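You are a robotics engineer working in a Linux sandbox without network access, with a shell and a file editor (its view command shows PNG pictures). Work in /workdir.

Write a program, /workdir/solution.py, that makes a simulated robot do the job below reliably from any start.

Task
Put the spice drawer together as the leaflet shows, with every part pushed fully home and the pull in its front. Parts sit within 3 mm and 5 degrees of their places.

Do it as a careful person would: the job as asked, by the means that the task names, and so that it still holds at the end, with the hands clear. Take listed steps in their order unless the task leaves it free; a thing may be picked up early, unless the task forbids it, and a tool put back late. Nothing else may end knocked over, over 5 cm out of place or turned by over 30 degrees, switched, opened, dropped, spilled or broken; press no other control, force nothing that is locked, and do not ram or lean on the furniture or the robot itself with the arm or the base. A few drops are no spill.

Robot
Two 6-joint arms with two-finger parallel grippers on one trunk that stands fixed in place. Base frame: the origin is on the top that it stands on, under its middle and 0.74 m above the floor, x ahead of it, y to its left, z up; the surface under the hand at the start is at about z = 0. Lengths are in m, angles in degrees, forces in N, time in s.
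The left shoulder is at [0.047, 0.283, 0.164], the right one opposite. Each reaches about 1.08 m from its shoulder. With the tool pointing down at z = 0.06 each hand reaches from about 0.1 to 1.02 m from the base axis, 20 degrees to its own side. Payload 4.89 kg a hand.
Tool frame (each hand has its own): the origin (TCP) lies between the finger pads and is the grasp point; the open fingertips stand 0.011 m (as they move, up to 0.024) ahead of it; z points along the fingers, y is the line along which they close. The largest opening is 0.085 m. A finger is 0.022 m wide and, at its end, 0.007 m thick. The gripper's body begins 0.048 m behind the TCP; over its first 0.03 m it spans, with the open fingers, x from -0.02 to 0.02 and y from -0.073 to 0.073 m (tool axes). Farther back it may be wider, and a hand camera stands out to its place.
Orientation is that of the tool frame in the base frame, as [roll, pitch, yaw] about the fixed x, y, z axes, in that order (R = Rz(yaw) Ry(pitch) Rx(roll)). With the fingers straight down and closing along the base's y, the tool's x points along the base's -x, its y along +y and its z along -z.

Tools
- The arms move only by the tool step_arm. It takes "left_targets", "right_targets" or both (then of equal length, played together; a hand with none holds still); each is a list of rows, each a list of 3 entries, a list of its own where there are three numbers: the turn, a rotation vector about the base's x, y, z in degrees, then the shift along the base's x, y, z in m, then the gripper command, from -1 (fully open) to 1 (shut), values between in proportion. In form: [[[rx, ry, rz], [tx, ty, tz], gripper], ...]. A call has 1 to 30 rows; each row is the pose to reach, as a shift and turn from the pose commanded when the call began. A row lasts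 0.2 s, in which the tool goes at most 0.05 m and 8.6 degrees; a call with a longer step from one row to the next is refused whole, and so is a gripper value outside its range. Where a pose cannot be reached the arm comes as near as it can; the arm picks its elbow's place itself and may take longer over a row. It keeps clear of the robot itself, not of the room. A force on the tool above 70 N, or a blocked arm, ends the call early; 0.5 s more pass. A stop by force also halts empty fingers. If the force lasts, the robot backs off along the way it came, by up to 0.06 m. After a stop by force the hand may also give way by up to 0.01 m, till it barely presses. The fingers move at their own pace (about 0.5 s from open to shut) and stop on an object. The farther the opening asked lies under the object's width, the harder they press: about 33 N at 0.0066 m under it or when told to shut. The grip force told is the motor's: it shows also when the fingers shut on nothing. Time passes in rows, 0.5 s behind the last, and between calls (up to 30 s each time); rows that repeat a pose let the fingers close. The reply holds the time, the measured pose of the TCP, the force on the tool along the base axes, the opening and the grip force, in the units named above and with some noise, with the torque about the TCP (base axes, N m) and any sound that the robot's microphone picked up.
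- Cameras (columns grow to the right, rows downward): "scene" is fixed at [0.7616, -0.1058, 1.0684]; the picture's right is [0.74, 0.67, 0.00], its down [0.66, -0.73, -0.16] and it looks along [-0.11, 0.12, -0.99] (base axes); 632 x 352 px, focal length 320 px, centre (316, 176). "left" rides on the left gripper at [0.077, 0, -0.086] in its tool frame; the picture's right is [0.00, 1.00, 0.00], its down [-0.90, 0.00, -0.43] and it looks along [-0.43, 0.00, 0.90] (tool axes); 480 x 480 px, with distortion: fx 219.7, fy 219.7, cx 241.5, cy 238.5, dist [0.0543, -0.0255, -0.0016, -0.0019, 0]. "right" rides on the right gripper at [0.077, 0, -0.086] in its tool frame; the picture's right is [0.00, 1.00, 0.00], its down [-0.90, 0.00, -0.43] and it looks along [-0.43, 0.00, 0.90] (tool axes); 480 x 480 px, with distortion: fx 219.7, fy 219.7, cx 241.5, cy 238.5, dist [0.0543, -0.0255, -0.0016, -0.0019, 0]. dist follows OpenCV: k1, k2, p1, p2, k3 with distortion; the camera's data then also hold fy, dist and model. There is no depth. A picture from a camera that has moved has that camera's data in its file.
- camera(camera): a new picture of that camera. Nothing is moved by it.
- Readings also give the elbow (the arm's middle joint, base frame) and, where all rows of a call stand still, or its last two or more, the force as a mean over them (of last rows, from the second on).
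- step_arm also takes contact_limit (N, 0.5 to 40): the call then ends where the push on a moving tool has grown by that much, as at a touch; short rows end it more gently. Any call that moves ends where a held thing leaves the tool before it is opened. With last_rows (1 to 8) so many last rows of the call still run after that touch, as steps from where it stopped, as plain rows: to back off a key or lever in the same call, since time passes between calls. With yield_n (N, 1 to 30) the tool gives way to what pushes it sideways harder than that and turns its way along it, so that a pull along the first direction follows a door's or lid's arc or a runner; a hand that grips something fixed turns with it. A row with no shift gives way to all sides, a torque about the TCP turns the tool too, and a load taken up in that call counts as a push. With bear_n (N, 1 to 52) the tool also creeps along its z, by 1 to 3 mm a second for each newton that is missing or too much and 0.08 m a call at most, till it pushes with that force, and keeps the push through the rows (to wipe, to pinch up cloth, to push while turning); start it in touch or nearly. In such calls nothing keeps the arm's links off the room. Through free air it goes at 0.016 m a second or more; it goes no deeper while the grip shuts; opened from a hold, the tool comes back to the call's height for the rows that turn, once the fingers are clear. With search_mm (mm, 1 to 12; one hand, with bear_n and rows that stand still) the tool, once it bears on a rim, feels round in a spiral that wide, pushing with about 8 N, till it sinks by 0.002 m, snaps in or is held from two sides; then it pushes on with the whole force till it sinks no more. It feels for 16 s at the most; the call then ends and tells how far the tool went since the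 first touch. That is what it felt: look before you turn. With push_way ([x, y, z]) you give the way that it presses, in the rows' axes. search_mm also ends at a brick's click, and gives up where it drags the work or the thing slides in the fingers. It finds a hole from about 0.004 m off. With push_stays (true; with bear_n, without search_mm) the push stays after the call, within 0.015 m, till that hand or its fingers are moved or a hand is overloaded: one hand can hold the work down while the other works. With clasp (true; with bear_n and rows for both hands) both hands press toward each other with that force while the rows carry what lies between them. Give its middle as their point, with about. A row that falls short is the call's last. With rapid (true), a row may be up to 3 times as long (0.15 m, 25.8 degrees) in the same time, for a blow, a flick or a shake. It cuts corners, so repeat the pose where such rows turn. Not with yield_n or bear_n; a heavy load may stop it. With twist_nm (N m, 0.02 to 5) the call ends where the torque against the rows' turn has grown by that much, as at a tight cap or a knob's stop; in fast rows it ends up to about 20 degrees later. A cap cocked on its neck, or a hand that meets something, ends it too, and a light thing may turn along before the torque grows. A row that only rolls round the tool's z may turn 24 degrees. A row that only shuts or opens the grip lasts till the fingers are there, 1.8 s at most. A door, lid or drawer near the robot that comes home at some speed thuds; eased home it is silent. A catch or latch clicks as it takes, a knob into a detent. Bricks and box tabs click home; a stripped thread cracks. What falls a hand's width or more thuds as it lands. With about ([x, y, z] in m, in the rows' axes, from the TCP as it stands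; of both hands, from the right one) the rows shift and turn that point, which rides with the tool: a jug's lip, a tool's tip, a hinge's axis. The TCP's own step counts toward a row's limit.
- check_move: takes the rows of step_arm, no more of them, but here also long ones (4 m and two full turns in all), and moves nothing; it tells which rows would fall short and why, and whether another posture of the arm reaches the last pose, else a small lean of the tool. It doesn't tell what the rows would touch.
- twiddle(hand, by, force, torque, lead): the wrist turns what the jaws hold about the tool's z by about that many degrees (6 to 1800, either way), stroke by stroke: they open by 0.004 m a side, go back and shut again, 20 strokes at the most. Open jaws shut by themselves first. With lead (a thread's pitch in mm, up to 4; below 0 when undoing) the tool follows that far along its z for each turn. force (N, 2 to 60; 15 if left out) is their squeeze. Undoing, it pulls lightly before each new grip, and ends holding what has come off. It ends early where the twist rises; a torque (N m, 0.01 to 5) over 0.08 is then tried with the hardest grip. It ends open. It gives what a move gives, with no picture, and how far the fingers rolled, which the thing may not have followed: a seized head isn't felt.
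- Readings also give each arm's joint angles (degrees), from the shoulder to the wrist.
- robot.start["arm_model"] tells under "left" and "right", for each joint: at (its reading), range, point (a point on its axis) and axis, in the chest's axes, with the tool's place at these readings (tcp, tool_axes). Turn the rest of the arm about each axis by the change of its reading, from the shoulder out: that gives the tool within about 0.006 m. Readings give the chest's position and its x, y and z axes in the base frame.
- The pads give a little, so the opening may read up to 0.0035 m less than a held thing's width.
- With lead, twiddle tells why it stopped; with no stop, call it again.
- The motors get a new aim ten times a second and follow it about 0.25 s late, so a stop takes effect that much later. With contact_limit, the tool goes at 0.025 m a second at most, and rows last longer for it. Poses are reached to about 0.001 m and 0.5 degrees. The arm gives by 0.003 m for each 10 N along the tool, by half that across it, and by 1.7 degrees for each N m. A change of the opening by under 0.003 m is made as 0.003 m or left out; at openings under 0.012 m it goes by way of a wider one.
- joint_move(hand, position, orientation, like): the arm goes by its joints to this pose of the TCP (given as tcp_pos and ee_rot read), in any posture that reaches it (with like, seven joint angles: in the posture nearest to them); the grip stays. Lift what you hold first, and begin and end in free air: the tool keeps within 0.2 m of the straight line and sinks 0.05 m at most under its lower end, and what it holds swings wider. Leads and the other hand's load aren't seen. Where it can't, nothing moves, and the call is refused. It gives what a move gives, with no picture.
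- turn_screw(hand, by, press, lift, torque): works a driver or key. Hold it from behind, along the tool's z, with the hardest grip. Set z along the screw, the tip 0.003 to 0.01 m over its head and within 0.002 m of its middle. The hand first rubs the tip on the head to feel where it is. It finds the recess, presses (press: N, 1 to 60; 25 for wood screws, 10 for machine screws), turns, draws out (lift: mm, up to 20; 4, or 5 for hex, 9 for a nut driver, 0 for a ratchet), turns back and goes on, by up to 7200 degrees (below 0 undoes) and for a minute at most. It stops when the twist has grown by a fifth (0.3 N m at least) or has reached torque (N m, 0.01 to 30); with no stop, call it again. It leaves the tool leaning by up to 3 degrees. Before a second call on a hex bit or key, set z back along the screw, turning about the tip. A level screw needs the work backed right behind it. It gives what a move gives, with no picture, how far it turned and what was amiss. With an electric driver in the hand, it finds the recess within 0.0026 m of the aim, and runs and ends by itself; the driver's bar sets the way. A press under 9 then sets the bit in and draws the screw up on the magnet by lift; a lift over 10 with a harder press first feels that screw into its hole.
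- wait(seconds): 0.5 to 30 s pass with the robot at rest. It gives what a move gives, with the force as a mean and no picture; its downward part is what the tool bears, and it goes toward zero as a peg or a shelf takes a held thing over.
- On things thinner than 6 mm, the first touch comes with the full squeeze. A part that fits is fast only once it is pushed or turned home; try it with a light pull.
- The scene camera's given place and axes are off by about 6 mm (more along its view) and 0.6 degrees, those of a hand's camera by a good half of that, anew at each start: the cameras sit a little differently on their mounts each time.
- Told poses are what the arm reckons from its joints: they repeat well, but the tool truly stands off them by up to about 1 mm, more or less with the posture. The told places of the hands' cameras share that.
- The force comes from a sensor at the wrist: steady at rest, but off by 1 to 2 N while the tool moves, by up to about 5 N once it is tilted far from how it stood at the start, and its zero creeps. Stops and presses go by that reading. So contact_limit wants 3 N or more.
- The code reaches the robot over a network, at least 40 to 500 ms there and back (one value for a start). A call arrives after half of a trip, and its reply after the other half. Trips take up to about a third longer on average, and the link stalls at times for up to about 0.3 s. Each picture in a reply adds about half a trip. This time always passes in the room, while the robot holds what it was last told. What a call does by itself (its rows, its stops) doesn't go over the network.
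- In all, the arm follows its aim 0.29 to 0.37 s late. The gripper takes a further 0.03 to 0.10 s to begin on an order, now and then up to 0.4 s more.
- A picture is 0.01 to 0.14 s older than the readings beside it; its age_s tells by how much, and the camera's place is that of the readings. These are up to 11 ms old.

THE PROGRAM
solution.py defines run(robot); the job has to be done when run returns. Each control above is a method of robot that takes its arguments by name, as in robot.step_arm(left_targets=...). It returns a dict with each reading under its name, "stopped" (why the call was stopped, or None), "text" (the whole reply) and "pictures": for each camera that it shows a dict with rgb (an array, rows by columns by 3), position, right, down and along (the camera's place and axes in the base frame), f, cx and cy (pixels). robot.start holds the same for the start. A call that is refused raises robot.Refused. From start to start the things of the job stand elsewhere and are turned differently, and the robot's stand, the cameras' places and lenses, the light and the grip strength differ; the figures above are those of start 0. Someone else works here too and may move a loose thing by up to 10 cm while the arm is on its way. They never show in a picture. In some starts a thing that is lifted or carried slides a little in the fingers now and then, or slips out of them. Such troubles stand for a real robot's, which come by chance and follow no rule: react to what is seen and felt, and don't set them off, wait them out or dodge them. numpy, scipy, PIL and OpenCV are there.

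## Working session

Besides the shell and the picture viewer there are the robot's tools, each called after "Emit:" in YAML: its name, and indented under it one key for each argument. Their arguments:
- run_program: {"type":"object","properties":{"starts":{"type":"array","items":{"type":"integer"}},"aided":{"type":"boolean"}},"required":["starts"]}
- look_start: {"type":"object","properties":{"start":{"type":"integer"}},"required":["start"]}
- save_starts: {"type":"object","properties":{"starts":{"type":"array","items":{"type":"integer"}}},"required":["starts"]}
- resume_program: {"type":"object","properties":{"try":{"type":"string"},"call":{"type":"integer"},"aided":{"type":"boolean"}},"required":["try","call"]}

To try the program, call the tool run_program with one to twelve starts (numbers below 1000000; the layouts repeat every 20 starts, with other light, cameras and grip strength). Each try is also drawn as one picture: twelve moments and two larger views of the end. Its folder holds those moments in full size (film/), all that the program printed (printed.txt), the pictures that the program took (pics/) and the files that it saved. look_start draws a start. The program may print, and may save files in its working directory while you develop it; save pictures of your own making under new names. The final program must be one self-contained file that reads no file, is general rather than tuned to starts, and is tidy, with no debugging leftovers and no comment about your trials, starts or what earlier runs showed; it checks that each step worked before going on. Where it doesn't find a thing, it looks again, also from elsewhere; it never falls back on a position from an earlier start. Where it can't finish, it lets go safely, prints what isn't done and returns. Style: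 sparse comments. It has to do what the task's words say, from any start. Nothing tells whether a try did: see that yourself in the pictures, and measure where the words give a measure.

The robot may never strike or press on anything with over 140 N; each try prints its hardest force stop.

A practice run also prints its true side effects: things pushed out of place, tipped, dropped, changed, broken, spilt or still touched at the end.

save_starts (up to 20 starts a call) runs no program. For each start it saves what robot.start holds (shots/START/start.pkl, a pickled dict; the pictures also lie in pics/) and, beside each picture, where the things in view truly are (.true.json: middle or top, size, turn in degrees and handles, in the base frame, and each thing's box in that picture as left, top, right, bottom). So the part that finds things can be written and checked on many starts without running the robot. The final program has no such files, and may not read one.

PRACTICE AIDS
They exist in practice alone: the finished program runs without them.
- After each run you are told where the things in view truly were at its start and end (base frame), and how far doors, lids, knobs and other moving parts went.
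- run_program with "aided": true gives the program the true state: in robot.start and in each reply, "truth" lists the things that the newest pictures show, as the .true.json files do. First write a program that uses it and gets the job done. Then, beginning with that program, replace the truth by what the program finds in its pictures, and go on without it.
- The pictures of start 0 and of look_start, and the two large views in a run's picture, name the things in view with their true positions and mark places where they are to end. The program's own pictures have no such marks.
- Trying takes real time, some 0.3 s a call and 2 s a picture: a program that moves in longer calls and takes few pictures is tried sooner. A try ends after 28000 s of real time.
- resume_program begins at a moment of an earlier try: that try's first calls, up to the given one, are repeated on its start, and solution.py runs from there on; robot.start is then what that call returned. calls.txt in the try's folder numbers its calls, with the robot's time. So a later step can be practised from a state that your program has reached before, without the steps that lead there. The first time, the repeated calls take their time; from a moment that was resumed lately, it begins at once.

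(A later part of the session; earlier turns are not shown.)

```bash
cd /workdir && cat src/d_arm.py src/e_scene.py
```

```text
# ---------------------------------------------------------------- arms

DOWN = pose(turn=(0, 180, 0))
CLEAR_Z, LOW_Z = 150.0, 85.0


class Trouble(Exception):
    """A step did not work out."""


def hand(x=0.0, y=0.0, z=0.0, heading=0.0, lean=0.0):
    """A tool pose with the fingers down, the camera behind it as seen along the heading."""
    return at(x, y, z, heading) @ pose(turn=(lean, 0, 0)) @ DOWN


def from_angles(position, angles):
    T = pose(position)
    T[:3, :3] = Rotation.from_euler("xyz", angles, degrees=True).as_matrix()
    return T


def angles_of(T):
    return Rotation.from_matrix(T[:3, :3]).as_euler("xyz", degrees=True)


def snap(T):
    """The arm takes its aims in whole millimetres and half degrees."""
    return from_angles(np.round(T[:3, 3]), np.round(2 * angles_of(T)) / 2)


def distance(A, B):
    return norm(A[:3, 3] - B[:3, 3]) + norm(turn_of(A @ inv(B)))


def between(A, B, pace, swing):
    shift, turn = B[:3, 3] - A[:3, 3], turn_of(B @ inv(A))
    n = max(1, int(np.ceil(max(norm(shift) / pace, norm(turn) / swing) - 1e-6)))
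    shares = np.arange(1, n + 1)[:, None] / n
    return list(pose(A[:3, 3] + shares * shift, shares * turn) @ pose(turn=turn_of(A)))


class Arm:
    def __init__(self, rig, name):
        self.rig, self.name = rig, name
        self.side = 1 if name == "left" else -1
        self.command = -1.0
        self.aim = self.pose
        self.adrift = self.blocked = False
        self.held, self.held_width = None, 0.0
        self.foot = 1000 * (np.array(rig.state["arm_model"][name]["point"][0]) + rig.state["chest position"])
        self.error, self.parking = np.eye(4), hand(330, 240 * self.side, 640)
        self.mount = inv(self.pose) @ camera_pose(rig.state["pictures"][name])
        self.seat = Link(np.eye(4))

    def read(self, key):
        return self.rig.state[f"{self.name}_{key}"]

    @property
    def pose(self):
        return from_angles(1000 * np.array(self.read("tcp_pos")), self.read("ee_rot"))

    @property
    def width(self):
        return 1000 * self.read("gripper_width")

    @property
    def force(self):
        return np.array(self.read("contact_force"))

    @property
    def torque(self):
        return np.array(self.read("wrist_torque"))

    @property
    def other(self):
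        return self.rig.arms[self.side > 0]

    def azimuth(self, wrist):
        way = wrist[:2] - self.foot[:2]
        return np.degrees(np.arctan2(way[1], way[0]) + self.side * np.arcsin(min(134 / norm(way), 1)))

    def posture(self, T):
        """At this tool pose: how far the arm is stretched, how far its last joint is turned, and its links as capsules."""
        wrist = apply(T, (0, 0, -242))
        ahead, across, up = at(yaw=self.azimuth(wrist))[:3, :3].T
        out, back = self.side * across, np.cross(across, T[:3, 2])
        back /= norm(back)
        shoulder, knuckle = self.foot - 138 * out, wrist + 100 * back
        stretch = norm(knuckle - shoulder)
        lift = np.arctan2((knuckle - shoulder) @ ahead, knuckle[2] - shoulder[2])
        lift -= np.arccos(np.clip((425 ** 2 + stretch ** 2 - 392 ** 2) / (2 * 425 * stretch), -1, 1))
        elbow = shoulder + 425 * (np.sin(lift) * ahead + np.cos(lift) * up)
        links = [(shoulder + 100 * out, shoulder - 20 * out, 60), (shoulder, elbow, 50), (elbow + 131 * out, knuckle + 127 * out, 40),
                 (knuckle + 140 * out, knuckle, 40), (knuckle + 22 * back, wrist, 40), (wrist, apply(T, (0, 0, -70)), 40),
                 (*apply(T, [(0, 0, -110), (75, 0, -110)]), 30)]
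        return stretch, np.degrees(np.arctan2(back @ T[:3, 1], back @ T[:3, 0])), links

    def twist(self, T):
        return self.posture(T)[1]

    def strain(self, T, obstacle, beside=None):
        """How much of a safe distance the arm lacks at T, to the obstacle's points and to the other arm at the pose beside it.

        It is very large where the arm can't get to T from above."""
        lacks = [0.0]
        for stretch, twist, links in map(self.posture, (self.above(T), T)):
            if not 170 < stretch < 805 or abs(twist) > 168 or T[2, 2] > -0.55:
                return 500.0
            lacks += [radius + 9 - obstacle.query(np.linspace(a, b, 40))[0].min() for a, b, radius in links]
        if beside is not None:
            for (a, b, r), (c, d, s) in product(links[2:], self.other.posture(beside)[2][2:]):
                lacks.append(2 * (r + s + 30 - cdist(np.linspace(a, b, 20), np.linspace(c, d, 20)).min()))
        return max(lacks)

    def rows(self, poses):
        return {self.name + "_targets": [[turn_of(T @ inv(self.aim)).tolist(), ((T - self.aim)[:3, 3] / 1000).tolist(), self.command] for T in poses]}

    def play(self, poses, **options):
        """Runs the poses as rows; tells why they were stopped, if they were."""
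        base = self.aim
        self.rig.state = self.rig.robot.step_arm(**self.rows(poses), **options)
        stopped, fell_short = self.rig.state["stopped"], "out of reach" in self.rig.state["text"]
        self.aim, self.blocked = poses[-1], fell_short
        if stopped or fell_short:
            path = [T for a, b in zip([base] + poses, poses) for T in between(a, b, 0.2, 0.2)]
            self.aim = min(path, key=lambda T: distance(T, self.pose))
            self.other.aim = self.other.pose
            self.adrift = self.other.adrift = True
        if distance(self.aim, self.pose) > (2.2 if stopped or fell_short else 15) and (stopped or norm(self.force) < 10):
            self.aim = self.pose
        for arm in self.rig.arms:
            if arm.held and arm.width < 0.5 * arm.held_width:
                arm.held.known = False
                raise Trouble(f"the {arm.let_go().name} slipped out of the fingers")
        if fell_short:
            raise Trouble(f"the {self.name} arm can't reach where it should")
        return stopped

    def go(self, *targets, pace=40.0, rest=0, **options):
        stops = [self.aim] + [snap(T) for T in targets]
        poses = [T for a, b in zip(stops, stops[1:]) for T in between(a, b, pace, 8.0)] + stops[-1:] * rest
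        for k in range(0, len(poses), 30):
            stopped = self.play(poses[k:k + 30], **options)
            if stopped:
                return stopped

    def shift(self, shift, **options):
        return self.go(pose(shift) @ self.aim, **options)

    def above(self, T):
        rise = max(CLEAR_Z - T[2, 3], 0)
        drawn_back = T @ at(z=rise / min(T[2, 2], -0.5))
        return drawn_back if self.posture(drawn_back)[0] < 790 else at(z=rise) @ T

    def reset_aim(self):
        """After a stop the robot's aim is only roughly known; a move by the joints sets it anew."""
        T = snap(self.pose)
        self.rig.state = self.rig.robot.joint_move(hand=self.name, position=(T[:3, 3] / 1000).tolist(),
                                                   orientation=angles_of(T).tolist(), like=self.read("joint angles"))
        self.aim, self.adrift = T, False

    def route(self, start, T):
        """Backs off clear of the work, goes across, turning the way that the wrist allows, and comes in to T."""
        up, over = self.above(start), self.above(T)
        middle, twists = (up + over)[:3, 3] / 2, (self.twist(up), self.twist(over))
        return [up] + [hand(*middle, np.mean(twists) + self.azimuth(middle))] * int(np.ptp(twists) > 110) + [over, T]

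    def travel(self, T, opening=None, rest=3):
        stops = self.route(self.aim, T)
        if self.adrift or opening is not None and self.aim[2, 3] < LOW_Z:
            self.go(stops[0])
        elif distance(self.aim, T) < 12:
            stops = [T]
        if self.adrift:
            self.reset_aim()
        if opening is not None:
            self.command = 1 - 2 * opening / 85
        if T[2, 3] < LOW_Z:
            stopped = self.go(*stops[:-1]) or self.go(T, pace=10, rest=rest, contact_limit=15)
        else:
            stopped = self.go(*stops, rest=rest)
        if stopped or distance(self.pose, T) > 6:
            raise Trouble(f"the {self.name} hand did not get where it should")

    def set_opening(self, width):
        self.command = 1 - 2 * width / 85
        self.play([self.aim])

    def grip(self, part, width):
        self.set_opening(0)
        if abs(self.width - width) > 3.5:
            self.set_opening(min(self.width + 16, 85))
            raise Trouble(f"the fingers did not close on the {part.name}")
        self.held, self.held_width = part, width
        part.attach(self)

    def let_go(self):
        part, self.held = self.held, None
        part.attach(None)
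        return part


class Rig:
    def __init__(self, robot):
        self.robot, self.state = robot, robot.start
        self.arms = [Arm(self, "left"), Arm(self, "right")]

    def views(self, *cameras, pictures=None):
        """Views from the given hands' cameras; None stands for the scene camera."""
        tools = {arm: Link(arm.pose, arm.pose) for arm in self.arms}
        hands = {arm: hand_shape(round(arm.width)) for arm in self.arms}
        views = []
        for arm in cameras:
            name = arm.name if arm else "scene"
            picture = (pictures or self.robot.camera(camera=name)["pictures"])[name]
            if arm:
                tools[arm].T = tools[arm].anchor = camera_pose(picture) @ inv(arm.mount)
            views.append(View(picture, arm, tools, hands))
        return views


# ---------------------------------------------------------------- keeping track of the parts

SEATED = (0.5, 0.8, 0.1, 0.2, 0.1, 0.8)


def recognised(met, parts, least):
    share, count = np.array([met[part] for part in parts]).T
    return count.sum() > 25 and share @ count / count.sum() > least and (share[count > 60] > least - 0.2).all()


def midway(a, b):
    """The level frame between two points whose y points to the first."""
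    return at(*(a + b) / 2, np.degrees(np.arctan2(*(a - b)[1::-1])) - 90)


def ways_to_lie(shape):
    if shape in (SLAT, PULL):
        turns = [(0, 0, 0)] + [(0, -18, 0), (0, 90, 0)] * (shape is PULL)
    else:
        turns = np.outer((0, 90, -90, 45, -45), np.eye(3)[(shape.high - shape.low).argmax()])
    return [shape.resting(turn) for turn in turns]


class Bench:
    """Where the board, the leaflet and the parts are, and the looking that finds it out."""

    def __init__(self, robot):
        self.rig = Rig(robot)
        self.arms = self.rig.arms
        self.board, self.leaflet = Part("board", BOARD), Part("leaflet", LEAFLET)
        self.front = Part("front", FRONT, 18)
        self.sides = {s: Part(f"{name} side", SIDES[s], 10, at(-5, s * SIDE_Y)) for s, name in ((1, "right"), (-1, "left"))}
        self.slats = [Part(f"{name} slat", SLAT, 48, at(-9 - (k + 0.5) * SLAT_WIDTH, 0, SLAT_Z))
                      for k, name in enumerate(("first", "second", "third"))]
        self.back = Part("back", BACK, 10, at(BACK_DADO - 5))
        self.long = Part("long divider", LONG, 6, at(CROSS_DADO - 5, 0, FLOOR_Z, 90))
        self.short = Part("short divider", SHORT, 6, at(CROSS_DADO - 5, 0, FLOOR_Z))
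        self.pull = Part("pull", PULL, 26, at(16, 0, HOLE_Z))
        self.parts = [self.front, *self.sides.values(), *self.slats, self.back, self.long, self.short, self.pull]
        self.easel = None

    @property
    def known(self):
        return [part for part in self.parts if part.known]

    @property
    def loose(self):
        """The parts outside the drawer, and its front, the largest first."""
        return sorted((part for part in self.parts if part.parent is None), key=lambda part: -norm(part.shape.high - part.shape.low))

    @property
    def drawer(self):
        return [self.front] + [part for part in self.parts if part.parent is self.front]

    def across(self, x, z):
        """The frame midway between like points of the two sides."""
        return midway(*(apply(side.pose(), (x, 0, z)) for side in self.sides.values()))

    def spread(self, x):
        """How far each side stands out from its place, this far behind the front."""
        return {s: s * apply(side.T, (x, 0, 0))[1] - SIDE_Y for s, side in self.sides.items()}

    def place_of(self, part):
        """Where a part between the sides belongs as these stand now."""
        if part is self.long:
            return midway(apply(self.back.pose(), (1, 0, FLOOR_Z)), apply(self.front.T, (-5.1, 0, FLOOR_Z)))
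        return self.across(part.home[0, 3] + 5, part.home[2, 3])

    def is_home(self, part, tolerance):
        off = inv(part.home) @ part.T
        askew = np.degrees(np.arccos(min(off[0, 0], 1))) if part is self.pull else norm(turn_of(off))
        miss = apply(off, part.shape.middle) - part.shape.middle
        return abs(miss[2]) < 1.5 and norm(miss) < tolerance and askew < 4.5

    def park(self, arm):
        if distance(arm.aim, arm.parking) > 5:
            arm.travel(arm.parking, rest=0)

    def easiest(self, arm, poses, beside=None):
        """The first of the poses that keeps the arm clear of the leaflet and the other arm, else the one that comes nearest to it."""
        return min(poses, key=lambda T: arm.strain(T, self.easel, beside))

    def watch(self, arm, x, y, aside, z, lean):
        """Takes a hand where its camera sees the work, leaning in from its own side."""
        s = arm.side
        poses = [self.front.T @ at(x + 30, y, z + 15 * k, 3 * k * s) @ hand(-30 - 25 * k, (aside + 10 * k) * s, 0, 0, -lean * s) for k in range(8)]
        arm.travel(self.easiest(arm, poses, arm.other.pose), 0)

    def calibrate(self):
        """Finds where each hand's camera sits from how it sees the finger pads."""
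        for arm in self.arms:
            pads = Part("pads", pads_shape(arm.width))
            pads.parent = arm
            bare = View(self.rig.state["pictures"][arm.name], arm, {arm: Link(arm.pose)}, {})
            scan([bare], [pads], [pads], arm.seat, (12, 12, 15, 0, 0, 0), (3, 1), arm.mount, blur=4)
            fit([bare], [pads], [pads], {arm.seat: (3, 3, 3, 0.1, 0.1, 0.1)})

    def find_leaflet(self, papers, span, step):
        scan(papers, [self.leaflet], [self.leaflet], self.leaflet, span, step, blur=5)
        self.easel = cKDTree(apply(self.leaflet.T, EASEL))

    def survey(self, attempt):
        """Finds the board, the leaflet and the parts, and with them how the hands' cameras are turned."""
        for arm in self.arms:
            arm.travel(hand(520 + 20 * attempt, 220 * arm.side, 480, (15 * attempt - 135) * arm.side))
        views = self.rig.views(*self.arms)
        papers = [View(paper_only(view.picture), view.arm, view.tools, view.hands) for view in views]
        place = candidates(views, [], BOARD, np.eye(4), np.array([200, -400]), np.array([900, 400]), 8.0, 1)[0]
        self.board.T = place @ at(yaw=180 * (place[0, 0] < 0))
        self.leaflet.T = self.board.T @ at(-340)
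        self.find_leaflet(papers, (84, 204, 0, 0, 0, 28), (12, 4))

        views += self.tour(0)
        scan(views, [self.board], [self.board], self.board, (15, 15, 0, 0, 0, 3), (3, 1), blur=4)
        free = {self.board: (5, 5, 0.3, 0.05, 0.05, 1)}
        free.update({arm.seat: (0.05, 0.05, 0.05, 0.5, 0.5, 0.5) for arm in self.arms})
        free.update({view.tools[view.arm]: STEADY for view in views})
        met = fit(views, [self.board], [self.board], free, (6, 5, 4, 4, 2.5, 2.5, 1.5, 1.5))
        self.board.known = recognised(met, [self.board], 0.5)
        if not self.board.known:
            raise Trouble("the kit's board was not found")
        self.find_leaflet(papers, (16, 16, 0, 0, 0, 3), (4, 1))
        corners = apply(self.board.T, BOARD.corners)[:, :2]
        for part in self.loose:
            laid_out = at(z=RAIL_TOP if part.shape is SLAT else BOARD_TOP) @ part.shape.resting((0, 0, 0))
            part.known = search(views, part, self.known, [laid_out], corners.min(0), corners.max(0)) > 0.6
        free.update({part: part.play(RESTING) for part in self.known})
        fit(views, self.known + [self.board], self.known + [self.board], free, (2.5, 1.5, 1.5))
        for part in self.known:
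            part.stand, part.tint = part.T, np.median(tints(best_views(views, part.middle), part, []), 0)

    def tour(self, x):
        """Views of the whole board from along a line on it; a hand leans where its arm would else touch the leaflet."""
        views = []
        for arm in self.arms:
            s = arm.side
            self.park(arm.other)
            for T in (hand(0, 250 * s, 175, 90 * s), hand(-10, 250 * s, 175), hand(10, 70 * s, 150, 0, -30 * s), hand(0, 130 * s, 175, -90 * s)):
                leaning = [self.board.T @ pose((x, 290 * s, 0), (lean * s, 0, 0)) @ at(y=-290 * s) @ T for lean in (0, 10, 20)]
                T = self.easiest(arm, leaning)
                if arm.strain(T, self.easel) < 12:
                    arm.travel(T)
                    views += self.rig.views(arm)
        return views

    def seek(self, wanted):
        """Looks over the board again, and searches on and around it for what is no longer where it was."""
        views, corners = [], apply(self.board.T, BOARD.corners)[:, :2]
        for x in (0, 80, -50):
            views += self.tour(x)
            for part in self.loose:
                near = best_views(views, part.middle)
                if part.known and near:
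                    scan(near, [part], self.known, part, (6, 6, 0, 0, 0, 4), (3, 2), level_frame(part))
                    part.known = trial(near, part, self.known, RESTING) > 0.55
            for part in self.loose:
                if not part.known:
                    others = [other for other in self.known + [self.board] if other.parent is not part]
                    rests = [at(z=z) @ rest for z in (BOARD_TOP, RAIL_TOP + 2, 0, 61) for rest in ways_to_lie(part.shape)]
                    part.known = search(views, part, others, rests, corners.min(0) - 100, corners.max(0) + 100, askew=True) > 0.55
            if wanted.known and self.front.known:
                return
        raise Trouble(f"the {wanted.name if self.front.known else 'front'} can't be found")

    def refine(self, views, wanted, reaches=(4, 3, 2, 1.5, 1.5)):
        free = {link: STEADY for link in views[0].tools.values()}
        for part in wanted:
            free[part] = part.play(RESTING if part.parent is None else SEATED if part.parent is self.front else HELD)
        met = fit(views, wanted, self.known, free, reaches)
        for view in views:
            view.arm.error = view.tools[view.arm].T @ inv(view.arm.pose)
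        return met

    def align(self, views, wanted):
        """Roughly takes out of each view how far its hand stands off its told pose."""
        for view in views:
            scan([view], wanted, self.known, view.tools[view.arm], (3, 3, 1.5, 0, 0, 0), (1.5, 1), view.arm.mount)

    def look_at_loose(self, arm, part):
        views = self.rig.views(arm)
        track(views, part, self.known, (15, 15, 0, 0, 0, 10), (RESTING, RESTING), level_frame(part))
        part.known = recognised(self.refine(views, [part]), [part], 0.55)
        if not part.known:
            raise Trouble(f"the {part.name} is no longer where it was")

    def track_held(self, views, part):
        if part.shape is SLAT:
            track(views, part, self.known, (10, 1, 3, 8, 15, 0), np.add((HELD, SLID), ROCKING), inv(part.T) @ at(z=part.grasp[2, 3] - 3))
        else:
            track(views, part, self.known, (10, 1, 15, 0, 20, 0), (HELD, SLID), inv(part.T) @ at(z=8), at(z=10))

    def check_hold(self, met, part):
        slide = part.T @ part.grasp
        if not recognised(met, [part], 0.5):
            part.T = inv(part.grasp)
        elif abs(slide[0, 3]) < 9 and -4 < slide[2, 3] < 3 + 0.3 * part.shape.high[2] and (np.abs(turn_of(slide)[:2]) < (6, 12)).all():
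            return
        raise Trouble(f"the {part.name} has slid in the fingers")

    def look_at_drawer(self, new=None, span=None, hidden=False):
        """Both hands look at the drawer and at what one of them holds; tells whether a newly set part is within a span of its place."""
        views = self.rig.views(*self.arms)
        self.front.T = at(*self.front.T[:2, 3], BOARD_TOP, yaw_of(self.front.T))
        for part in self.drawer[1:]:
            place = part.home if part in self.sides.values() else part.T
            part.T = at(*place[:2, 3], part.home[2, 3], yaw_of(part.T))
        held, old = [arm.held for arm in self.arms if arm.held and not hidden], [part for part in self.drawer if part is not new]
        expected, pivot = self.front.T, at(-60 * (len(self.drawer) > 1))
        if scan(views, old, self.known, self.front, (18, 12, 0, 0, 0, 6), (3, 1.5), pivot) < 0.55:
            self.front.T = expected
            scan(views, old, self.known, self.front, (48, 36, 0, 0, 0, 14), (4, 2), pivot, blur=4)
        self.align(views, old)
        self.refine(views, old, (6, 5, 4, 2.5))
        for part in old[3:9]:
            off = inv(self.place_of(part)) @ part.pose()
            part.T = inv(self.front.T) @ self.place_of(part) @ at(*np.clip(off[:2, 3], -1, 1), 0, np.clip(yaw_of(off), -0.4, 0.4))
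        for part in held:
            self.track_held(views, part)
        if new:
            plays = (HELD, SLID) if span[2] else (SEATED, np.where(span, 1.5, SEATED))
            track(views, new, self.known, span, plays, at(*new.shape.middle))
        met = self.refine(views, self.drawer + held, (3, 2, 1.5, 1.5))
        if not recognised(met, old[:3], 0.55):
            raise Trouble("the drawer is not as it was")
        for part in held:
            self.check_hold(met, part)
        return new and recognised(met, [new], 0.45)
```

```bash
cd /workdir && cat src/f_handle.py dev/mk.sh dev/hooks.py dev/dbg.py dev/e6.py dev/e13.py
```

```text
# ---------------------------------------------------------------- taking parts and putting them down

ENGAGED = 8.0


def turns_alike(shape):
    """Turns that leave a part looking the same."""
    return [(0, 0, 0)] + [(0, 0, 180)] * (shape in (SLAT, LONG, SHORT)) + [(15, 0, 0), (-15, 0, 0)] * (shape is PULL)


def has_room(T, opening, points):
    return not hand_shape(opening).holds(apply(inv(T), points), -1.5).any()


class Handler(Bench):
    def grasps(self, part, arm):
        """Poses of the tool on the part from which it can be set in, the best first."""
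        across = -90 * arm.side
        if part is self.pull:
            return [pose((13, 0, 0), (0, pitch, 0)) @ hand(z=fingertip(26) - depth) for pitch, depth in ((0, 7), (-10, 4))]
        if part is self.short:
            return [hand(0, y * arm.side, 32, across) for y in (22, -22)]
        if part in self.sides.values():
            return [hand(x, 0, 42) for x in (-43, -60)]
        z = {FRONT: 48, BACK: 40, LONG: 32, SLAT: fingertip(48) - 2}[part.shape]
        return [hand(0, y, z, -90 if part is self.long else across) for y in (0, 16, -16) + (30, -30) * (part is not self.long)]

    def edge_holds(self, part, grasp):
        """Holds across the height of a board that lies flat; they leave the grasp free for the other hand."""
        if part.shape in (SLAT, PULL):
            return []
        height, ends = part.shape.high[2], apply(inv(grasp), part.shape.corners)[:, 0]
        spots = [*np.arange(ends.max() - 13, 55, -25), *np.arange(ends.min() + 13, -55, 25)]
        return [grasp @ pose((x, 0, grasp[2, 3] - height / 2), (face, 0, 0)) @ at(z=part.thickness / 2 - fingertip(height), yaw=spin)
                for x, face, spin in product(spots, (90, -90), (0, 180))]

    def letting_go(self, part, grasp):
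        """The tool's pose at the drawer when the part is let go."""
        return self.front.T @ (at(SIDE_END + 15, 0, SLAT_Z) if part.shape is SLAT else part.home) @ grasp

    def bracing(self, arm, part, grasp):
        """The pose in which the shut fingers keep the drawer from sliding away as the other hand pushes the part in."""
        x, out = (9, 1) if part.shape is SLAT else (SIDE_END + 5, -1)
        poses = [self.front.T @ pose((x + out * gap, 0, z), (0, out * lean, 0)) @ pose(turn=(-aside * arm.side, 0, 0))
                 @ hand(z=fingertip(0), heading=-90 * arm.side)
                 for (gap, z, lean), aside in product(((9, 10, 20), (10.5, 14, 12), (12, 22, 6), (13, 25, 1)), (0, 10, 20))]
        return self.easiest(arm, poses, self.letting_go(part, grasp))

    def fitting_strain(self, arm, part, grasp):
        T = self.letting_go(part, grasp)
        strain = arm.strain(T, self.easel)
        if part.shape in (SLAT, PULL):
            strain += arm.other.strain(self.bracing(arm.other, part, grasp), self.easel, T)
        return strain

    def off_the_floor(self, T, width):
        """The tool pose drawn back till the fingertips clear what the parts lie on."""
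        tips = apply(T, box((-11, 11), (-width / 2 - 7, width / 2 + 7), (fingertip(width),)))
        floor = BOARD_TOP * BOARD.holds(apply(inv(self.board.T), tips) * (1, 1, 0) + (0, 0, 1), -12).any()
        return T @ at(z=max(floor + 0.9 - tips[:, 2].min(), 0) / T[2, 2])

    def around(self, part):
        """Points on all that a hand or the part may run into."""
        return np.vstack([apply(other.pose(), other.shape.points) for other in self.known + [self.leaflet] if other is not part]
                         + [apply(other.stand, STANDS[other.shape]) for other in self.parts[1:] if other.stand is not None])

    def choose(self, part):
        """The easiest way to take the part: an arm, its hold, the grip's width and spare opening, and the other hand's grasp if it takes over."""
        around, options = self.around(part), []
        for fitter in self.arms:
            for rank, grasp in enumerate(self.grasps(part, fitter)):
                ways = [(fitter, grasp, part.thickness)] + [(fitter.other, hold, part.shape.high[2]) for hold in self.edge_holds(part, grasp)]
                fitting = 30 * self.fitting_strain(fitter, part, grasp) + 150 * rank
                for (arm, hold, width), turn in product(ways, turns_alike(part.shape)):
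                    place = part.T @ pose(turn=turn)
                    if (place @ hold)[2, 2] > -0.6:
                        continue
                    T = self.off_the_floor(place @ hold, width)
                    if not (has_room(T, width, around) and has_room(T, width + 9, around)):
                        continue
                    spare = 24 if has_room(T, width + 24, around) else 9
                    aside = arm.side * apply(inv(self.board.T), part.middle)[1]
                    cost = fitting + 30 * arm.strain(T, self.easel) + abs(turn[0]) + 0.3 * (abs(arm.twist(T)) - aside) + 600 * T[2, 2]
                    cost += 300 * (arm is not fitter) - 10 * spare + 500 * sum(norm(T[:3, 3] - miss) < 9 for miss in part.misses)
                    options.append((cost, place, arm, inv(place) @ T, width, spare, None if arm is fitter else grasp))
        if not options:
            self.drag(part)
            raise Trouble(f"the {part.name} lay so that it could not be taken")
        _, part.T, *way = min(options, key=lambda option: option[0])
        return way

    def drag(self, part):
        """Presses the shut fingertips on the part and draws it toward free room."""
        def crowding(shift):
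            swept = sum(part.shape.holds(apply(inv(pose(k * shift) @ part.T), around), -1).sum() for k in np.linspace(0.1, 1, 10))
            beyond = np.abs(apply(inv(self.board.T), part.middle + shift)[:2]) - BOARD.high[:2] + 40
            return swept + 100 * np.exp(-tall.query(points + shift)[0] / 25).mean() + max(*beyond, 0)
        around, points = self.around(part), apply(part.T, part.shape.points)
        tall = cKDTree(around[around[:, 2] > RAIL_TOP + 5])
        shift = min((apply(at(yaw=yaw), (way, 0, 0)) for yaw in range(0, 360, 15) for way in (30, 60)), key=crowding)
        reach = 0.6 * (points[norm(points - part.middle).argmax()] - part.middle)
        touches = [hand(*(part.middle + k * reach)[:2], points[:, 2].max() + fingertip(0), heading)
                   for k in (0, 0.5, -0.5, 1, -1) for heading in range(0, 360, 30)]
        options = [(arm, T) for T in touches for arm in self.arms if has_room(T, 0, around) and arm.strain(T, self.easel) < 15]
        if options:
            arm, touch = options[0][0], inv(part.T) @ options[0][1]
            self.park(arm.other)
            arm.travel(at(z=55) @ part.T @ touch, 0)
            self.look_at_loose(arm, part)
            T, part.known = part.T @ touch, False
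            if arm.go(at(z=10) @ T, at(z=-np.ptp(points[:, 2])) @ T, pace=3, contact_limit=4):
                arm.shift(shift, pace=5, bear_n=5, contact_limit=20)
            arm.aim, arm.adrift = arm.pose, True

    def pick(self, part):
        arm, part.grasp, width, spare, final = self.choose(part)
        self.park(arm.other)
        arm.travel(part.T @ part.grasp @ at(z=-55), width + spare)
        self.look_at_loose(arm, part)
        T = inv(arm.error) @ part.T @ part.grasp
        arm.go(T @ at(z=-45))
        if arm.go(T, pace=5, rest=1, contact_limit=6):
            if norm(arm.pose[:3, 3] - T[:3, 3]) > 3:
                part.misses.append(T[:3, 3])
                raise Trouble(f"the fingers met something beside the {part.name}")
            arm.go(arm.pose @ at(z=-1))
        arm.grip(part, width)
        part.source = arm.pose @ part.T
        self.withdraw(arm)
        if final is not None:
            self.hand_over(part, final)

    def depth(self, part):
        """How far a slat is in the grooves, or the pull in its hole."""
        T = inv(self.front.T) @ part.pose()
        x, y, z = apply(T, part.shape.middle)
        if part.shape is SLAT and x < 0 and abs(y) < 10 and z < 14 and abs(T[1, 1]) > 0.98:
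            return x + SLAT_WIDTH / 2 - SIDE_END
        return 28 - x if part is self.pull and norm((x - 16, y, z - HOLE_Z)) < 20 else -np.inf

    def withdraw(self, arm):
        """Lifts what the hand holds; a slat or the pull is first drawn out of the drawer."""
        out = self.depth(arm.held) + 12
        if out > 0:
            arm.shift((out if arm.held is self.pull else -out) * self.front.T[:3, 0], pace=5, contact_limit=20)
        arm.shift((0, 0, 16), pace=8)

    def meeting(self, part, grasp):
        """A pose in the air at which one hand can hold the part and the other can get to the grasp."""
        def strain(T):
            gives, takes = T @ part.grasp, T @ grasp
            strains = [taker.strain(takes @ at(z=z), self.easel, gives) + giver.strain(gives @ at(z=z), self.easel) for z in (-130, 0)]
            return max(strains) + 0.02 * (abs(taker.twist(takes)) + abs(giver.twist(gives)))
        giver, taker = part.parent, part.parent.other
        offers = [self.board.T @ hand(*place, heading, lean) @ inv(grasp)
                  for *place, heading, lean in product((0, 100), (160, -160, 0), (200, 300), range(0, 360, 30), (45, -45))]
        for T in sorted(offers, key=strain)[:20]:
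            comes = giver.route(giver.aim, T @ part.grasp)
            takes = taker.route(taker.aim, T @ grasp @ at(z=-130)) + [T @ grasp]
            leaves = [comes[-1] @ at(z=-100)] + giver.route(comes[-1] @ at(z=-100), giver.parking)
            reply = self.rig.robot.check_move(**giver.rows(comes + comes[-1:] * len(takes) + leaves),
                                              **taker.rows([taker.aim] * len(comes) + takes + takes[-1:] * len(leaves)))
            if "fall short" not in reply["text"]:
                return T
        raise Trouble(f"the hands can't meet with the {part.name}")

    def hand_over(self, part, grasp):
        """Turns a board that was taken up flat toward the other hand, which takes it in the grasp."""
        giver, taker = part.parent, part.parent.other
        offer = self.meeting(part, grasp)
        giver.travel(offer @ part.grasp, rest=0)
        taker.travel(offer @ grasp @ at(z=-130), part.thickness + 24, rest=0)
        try:
            taker.go(offer @ grasp @ at(z=-55), rest=3)
            views = self.rig.views(*self.arms)
            self.track_held(views, part)
            self.align(views, [part])
            self.check_hold(self.refine(views, [part]), part)
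            if taker.go(inv(taker.error) @ part.pose() @ grasp, pace=5, rest=1, contact_limit=6):
                raise Trouble(f"the {part.name} could not be handed over")
            taker.grip(part, part.thickness)
        except Trouble:
            taker.go(offer @ grasp @ at(z=-130), pace=15)
            raise
        giver.held, part.T, part.grasp = None, inv(grasp), grasp
        giver.set_opening(giver.held_width + 20)
        giver.go(giver.aim @ at(z=-100), pace=15)

    def put_down(self, arm):
        """Takes what the hand holds back to its stand, feeling for the gap between the blocks, or else to where it came from."""
        part, T = arm.held, arm.error @ arm.pose
        if self.depth(part) < ENGAGED:
            self.withdraw(arm)
            arm.shift((0, 0, max(130 - arm.aim[2, 3], 0)), pace=15)
            self.park(arm.other)
            places = [place @ pose(turn=turn) for place in (part.stand, part.source) if place is not None for turn in turns_alike(part.shape)]
            T = min(places @ inv(part.T), key=lambda T: max(arm.strain(T, self.easel), 15))
            arm.travel(at(z=50) @ T, rest=0)
            for y in (0, 2, -2, 0):
                arm.go(at(z=max(arm.aim[2, 3] - T[2, 3], 0) + 4) @ T @ at(y=y))
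                arm.go(at(z=-1) @ T @ at(y=y), pace=4, rest=1, contact_limit=4)
                if arm.pose[2, 3] < T[2, 3] + 5:
                    break
        place = T @ part.T
        arm.let_go().T = place
        for gap in (3.5, 12):
            arm.set_opening(arm.held_width + gap)
#!/bin/bash
# mk.sh [experiment] [resume state]
cd /workdir; cat src/*.py dev/dbg.py dev/hooks.py dev/${1:-e6}.py > solution.py
if [ -n "$2" ]; then echo "RESUME='/workdir/$2'" >> solution.py; else echo "RESUME=None" >> solution.py; fi
python3 -m py_compile solution.py

LOG=open('log.txt','w'); CALLS=[0]; JOB=[None]; NV=[0]
def log(*a,show=False):
    j=JOB[0]; line='%4d %5.0f '%(CALLS[0],j.rig.state['clock'] if j else 0)+' '.join(map(str,a))
    LOG.write(line+'\n'); LOG.flush()
    if show: print(line)
LAST={}
def truth(out):
    for t in out.get('truth') or []:
        c=1000*np.array(t['centre']); seen=LAST.setdefault(t['name'],[])
        if seen and min(norm(c-o) for o in seen[-9:])>6 and 'board' not in t['name']: log('TRUE',t['name'],c,'yaw',t['yaw'],'tilt',t['tilt'])
        if not seen or min(norm(c-o) for o in seen[-9:])>3: seen.append(c)
class Counting:
    def __init__(s,r): s.r=r; s.start=r.start; s.Refused=r.Refused; s.shots={}; truth(r.start)
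    def __getattr__(s,k):
        f=getattr(s.r,k)
        def g(**kw):
            CALLS[0]+=1; out=f(**kw)
            if k=='camera': s.shots[kw['camera']]=out['pictures'][kw['camera']]
            truth(out)
            return out
        return g
def hook(cls,name):
    def deco(f):
        old=getattr(cls,name); setattr(cls,name,lambda self,*a,**k:f(old,self,*a,**k))
    return deco
@hook(Arm,'play')
def _(old,a,poses,**o):
    try: return old(a,poses,**o)
    finally:
        j=JOB[0]; s=''
        if j and j.easel is not None and len(poses)>2:
            c=[min((j.easel.query(np.linspace(p,q,40))[0].min()-r,k) for k,(p,q,r) in enumerate(a.posture(T)[2])) for T in poses]
            k=int(np.argmin([x[0] for x in c]))
            if c[k][0]<3: log('NEAR leaflet %.0f link %d row %d/%d (end %.0f)'%(*c[k],k+1,len(poses),c[-1][0]),p6(poses[k]))
        if a.held and j: s=' part '+str(p6(inv(j.front.T@a.held.home)@a.held.pose()))
        log('  ',a.name[0],len(poses),o or '','at',a.pose[:3,3],'lag',a.pose[:3,3]-a.aim[:3,3],'F',a.force,'M',a.torque,'w %.1f'%a.width,s,*extra(a.rig))
@hook(Rig,'views')
def _(old,rig,*c,**k):
    vs=old(rig,*c,**k); j=JOB[0]
    if j and j.easel is not None:
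        NV[0]+=1
        pickle.dump((job_state(j),{v.arm.name if v.arm else 'scene':rig.robot.shots.get(v.arm.name if v.arm else 'scene') for v in vs}),open('v%03d.pkl'%NV[0],'wb'))
    return vs
@hook(Bench,'refine')
def _(old,j,views,wanted,*a,**k):
    met=old(j,views,wanted,*a,**k)
    if a and a[0][0]==6: return met
    for v in views: overlay(v,j.known,'v%03d_%s'%(NV[0],v.arm.name))
    log('look',NV[0],' | '.join('%s %.2f/%d'%(p.name,*q) for p,q in met.items()))
    for p in wanted:
        log('      ',p.name,p6(inv(j.board.T)@p.T) if p.parent is None else p6(inv(p.home)@p.T) if p.parent is j.front else ('in hand',p6(p.T@p.grasp)))
    return met
_search=search
def search(views,part,*a,**k):
    r=_search(views,part,*a,**k); log('search',part.name,'%.2f'%r,p6(inv(JOB[0].board.T)@part.T),'mid',part.middle); return r
_init=Trouble.__init__
def _t(self,*a): _init(self,*a); log('TROUBLE',*a,show=not isinstance(a[0],Exception))
Trouble.__init__=_t
def save(j,name):
    pickle.dump(job_state(j),open(name+'.pkl','wb')); log('SAVED',name)
@hook(Job,'install')
def _(old,j,part,attempt):
    save(j,'s%03d'%CALLS[0]); log('INSTALL',part.name,attempt); old(j,part,attempt)
@hook(Job,'finish')
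def _(old,j,attempt):
    save(j,'s%03d'%CALLS[0]); log('INSTALL finish',attempt); old(j,attempt)
@hook(Job,'choose')
def _(old,j,part):
    w=old(j,part); log('CHOOSE',part.name,w[0].name,p6(w[1]),w[2],w[3],w[4] is not None,'strain %.0f'%w[0].strain(part.T@w[1],j.easel)); return w
@hook(Job,'drag')
def _(old,j,part):
    log('SHOVE',part.name); old(j,part)
def make_job(robot,resume=None):
    robot=Counting(robot)
    if resume:
        j=blank_job(); set_state(j,pickle.load(open(resume,'rb'))); j.rig.robot=robot; j.rig.state=robot.start
        CALLS[0]=int(resume[-7:-4])
    else: j=Job(robot)
    JOB[0]=j; return j

import pickle, traceback, os
np.set_printoptions(precision=2,suppress=True,linewidth=200)
def p6(T): return np.r_[T[:3,3],turn_of(T)]
def overlay(view,parts,name,scale=2,hands=False):
    im=cv2.resize(view.rgb[:,:,::-1],None,fx=scale,fy=scale,interpolation=cv2.INTER_CUBIC)
    for part,i,uv,normal,al in view.edges(parts,parts):
        e,s=view.offsets(uv,normal,1.5)
        for p,a,b,c in zip(uv,e,s,al):
            q=(p+0.5)*scale-0.5
            cv2.circle(im,(int(round(q[0])),int(round(q[1]))),1,(0,255,0) if abs(a)<0.8 and b>5 else (0,0,255) if c else (255,128,0),-1)
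    cv2.imwrite(name+'.jpg',im)
def job_state(j):
    return dict(arms=[(a.mount,a.seat.T@a.mount,a.command,a.aim,a.error,a.foot,getattr(a.held,'name',None)) for a in j.arms],
        parts=[(p.T,p.known,getattr(p.parent,'name',None)) for p in j.parts],board=j.board.T,leaflet=j.leaflet.T,
        grasps=[p.grasp for p in j.parts],sources=[p.source for p in j.parts],stands=[p.stand for p in j.parts],tints=[p.tint for p in j.parts],more=[(a.adrift,0,a.held_width) for a in j.arms],extra={k:v for k,v in vars(j).items() if k in ('site','stands')},state={k:v for k,v in j.rig.state.items() if k not in('pictures','truth')})
def set_state(j,d):
    by={x.name:x for x in j.parts+j.arms}
    for a,m in zip(j.arms,d['arms']):
        a.mount,M,a.command,a.aim,a.error,a.foot=m[:6]; a.seat.T=M@inv(a.mount); a.held=by.get(m[6])
    for a,m in zip(j.arms,d.get('more',[])): a.adrift,a.centre,a.held_width=(*m,getattr(a.held,'thickness',0))[:3]
    for p,g in zip(j.parts,d.get('grasps',[])): p.grasp=g
    for p,g in zip(j.parts,d.get('sources',[])): p.source=g
    for p,g in zip(j.parts,d.get('stands',[])): p.stand=g
    for p,g in zip(j.parts,d.get('tints',[])): p.tint=g
    for p,(T,k,par) in zip(j.parts,d['parts']): p.T,p.known,p.parent=T,k,by.get(par)
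    j.board.T,j.leaflet.T=d['board'],d['leaflet']; j.easel=cKDTree(apply(j.leaflet.T,EASEL)); vars(j).update(d['extra'])
class Fake:
    def __init__(s,start): s.start=start
def blank_job():
    return Job(Fake(pickle.load(open('/workdir/shots/0/start.pkl','rb'))))
def extra(rig): return [l[:150] for l in rig.state['text'].split('\n') if not l.startswith(('left_','right_','chest','clock')) and 'joints allow' not in l]

def run(robot):
    j=make_job(robot,RESUME)
    try:
        if not RESUME: j.calibrate(); j.persist(j.survey); log('board',p6(j.board.T),'leaflet',p6(j.leaflet.T),[p6(a.seat.T) for a in j.arms])
        for p in j.parts[1:]:
            if p.parent is not j.front: j.persist(j.install,p)
        j.persist(j.finish)
        print('done',np.array(list(j.spread(BACK_DADO).values())))
    except Trouble: save(j,'s%03d'%CALLS[0]); j.rig.robot.camera(camera='scene')
    try: j.persist(j.clear_hands)
    except Trouble: pass

def run(robot):
    j=make_job(robot,RESUME)
    try:
        if not RESUME: j.calibrate(); j.persist(j.survey); log('board',p6(j.board.T),'leaflet',p6(j.leaflet.T),[p6(a.seat.T) for a in j.arms])
        for p in j.parts[1:]:
            if p.parent is not j.front: j.persist(j.install,p)
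        j.persist(j.finish)
        print('done',np.array(list(j.spread(BACK_DADO).values())))
    except Trouble: save(j,'s%03d'%CALLS[0]); j.rig.robot.camera(camera='scene')
    try: j.persist(j.clear_hands)
    except Trouble: pass

class Done(Exception): pass
WATCH=[(35, 0, 101, 110, 35),(-75, 0, 101, 110, 35)]
@hook(Job,'fit_short')
def _(old,j,part):
    arm=part.parent; rng=np.random.default_rng(CALLS[0]); keys,slack=np.array([(0, 54, 0), (0, -54, 0)]), np.array((0.3,0.3,9))
    def goal(rim):
        T = j.place_of(part)
        return T @ at(*np.clip((inv(T) @ j.long.pose())[:2, 3], -0.8, 0.8) * (0.4 if rim > 18 else 1))
    def line(rim,nudge=(0,0)):
        place = pose(j.front.T[:3, :2] @ nudge) @ goal(rim)
        T = j.line_up(part, place, keys, slack)
        T[2, 3] = (inv(arm.error) @ place @ inv(part.T))[2, 3] + rim
        return T
    def miss(): return (inv(j.long.pose()@at(yaw=-90))@part.pose())[:2,3]
    for trial in range(10):
        if trial: arm.shift((0,0,73),pace=10,rest=2)
        else: j.present(part, goal(41) @ at(z=73), WATCH[0])
        est={}; T0=part.T
        for w in ((0,1),(1,0))[trial%2]:
            part.T=T0; j.watch(arm.other,*WATCH[w]); j.look_at_drawer(); est[w]=np.r_[miss(),turn_of(part.T@part.grasp)[1]]
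        res=[]; T1=arm.aim; m1=miss()
        for rim in (41,18):
            for k,n in enumerate(NUDGES[:9]):
                ok=j.passes(arm,line(rim,0.7*np.array(n)))
                if ok: break
            res.append((k if ok else -1,miss().round(1).tolist()))
        log('TRIAL',trial,'used',w,'A',est[0],'B-A',est[1]-est[0],res,'spread',np.array(list(j.spread(BACK_DADO).values())),show=True)
        if not ok: break
        arm.go(at(z=1)@line(0),pace=5,contact_limit=10); arm.set_opening(16)
        s=rng.choice([-1,1])*rng.uniform(3,8); G=part.pose()@part.grasp
        arm.go(inv(arm.error)@G@pose((rng.uniform(-1,1),0,8),(0,s,0))@at(z=-8.5),rest=2); arm.set_opening(0); part.T=inv(part.grasp)
    raise Done
_run=run
def run(robot):
    try: _run(robot)
    except Done: pass
```

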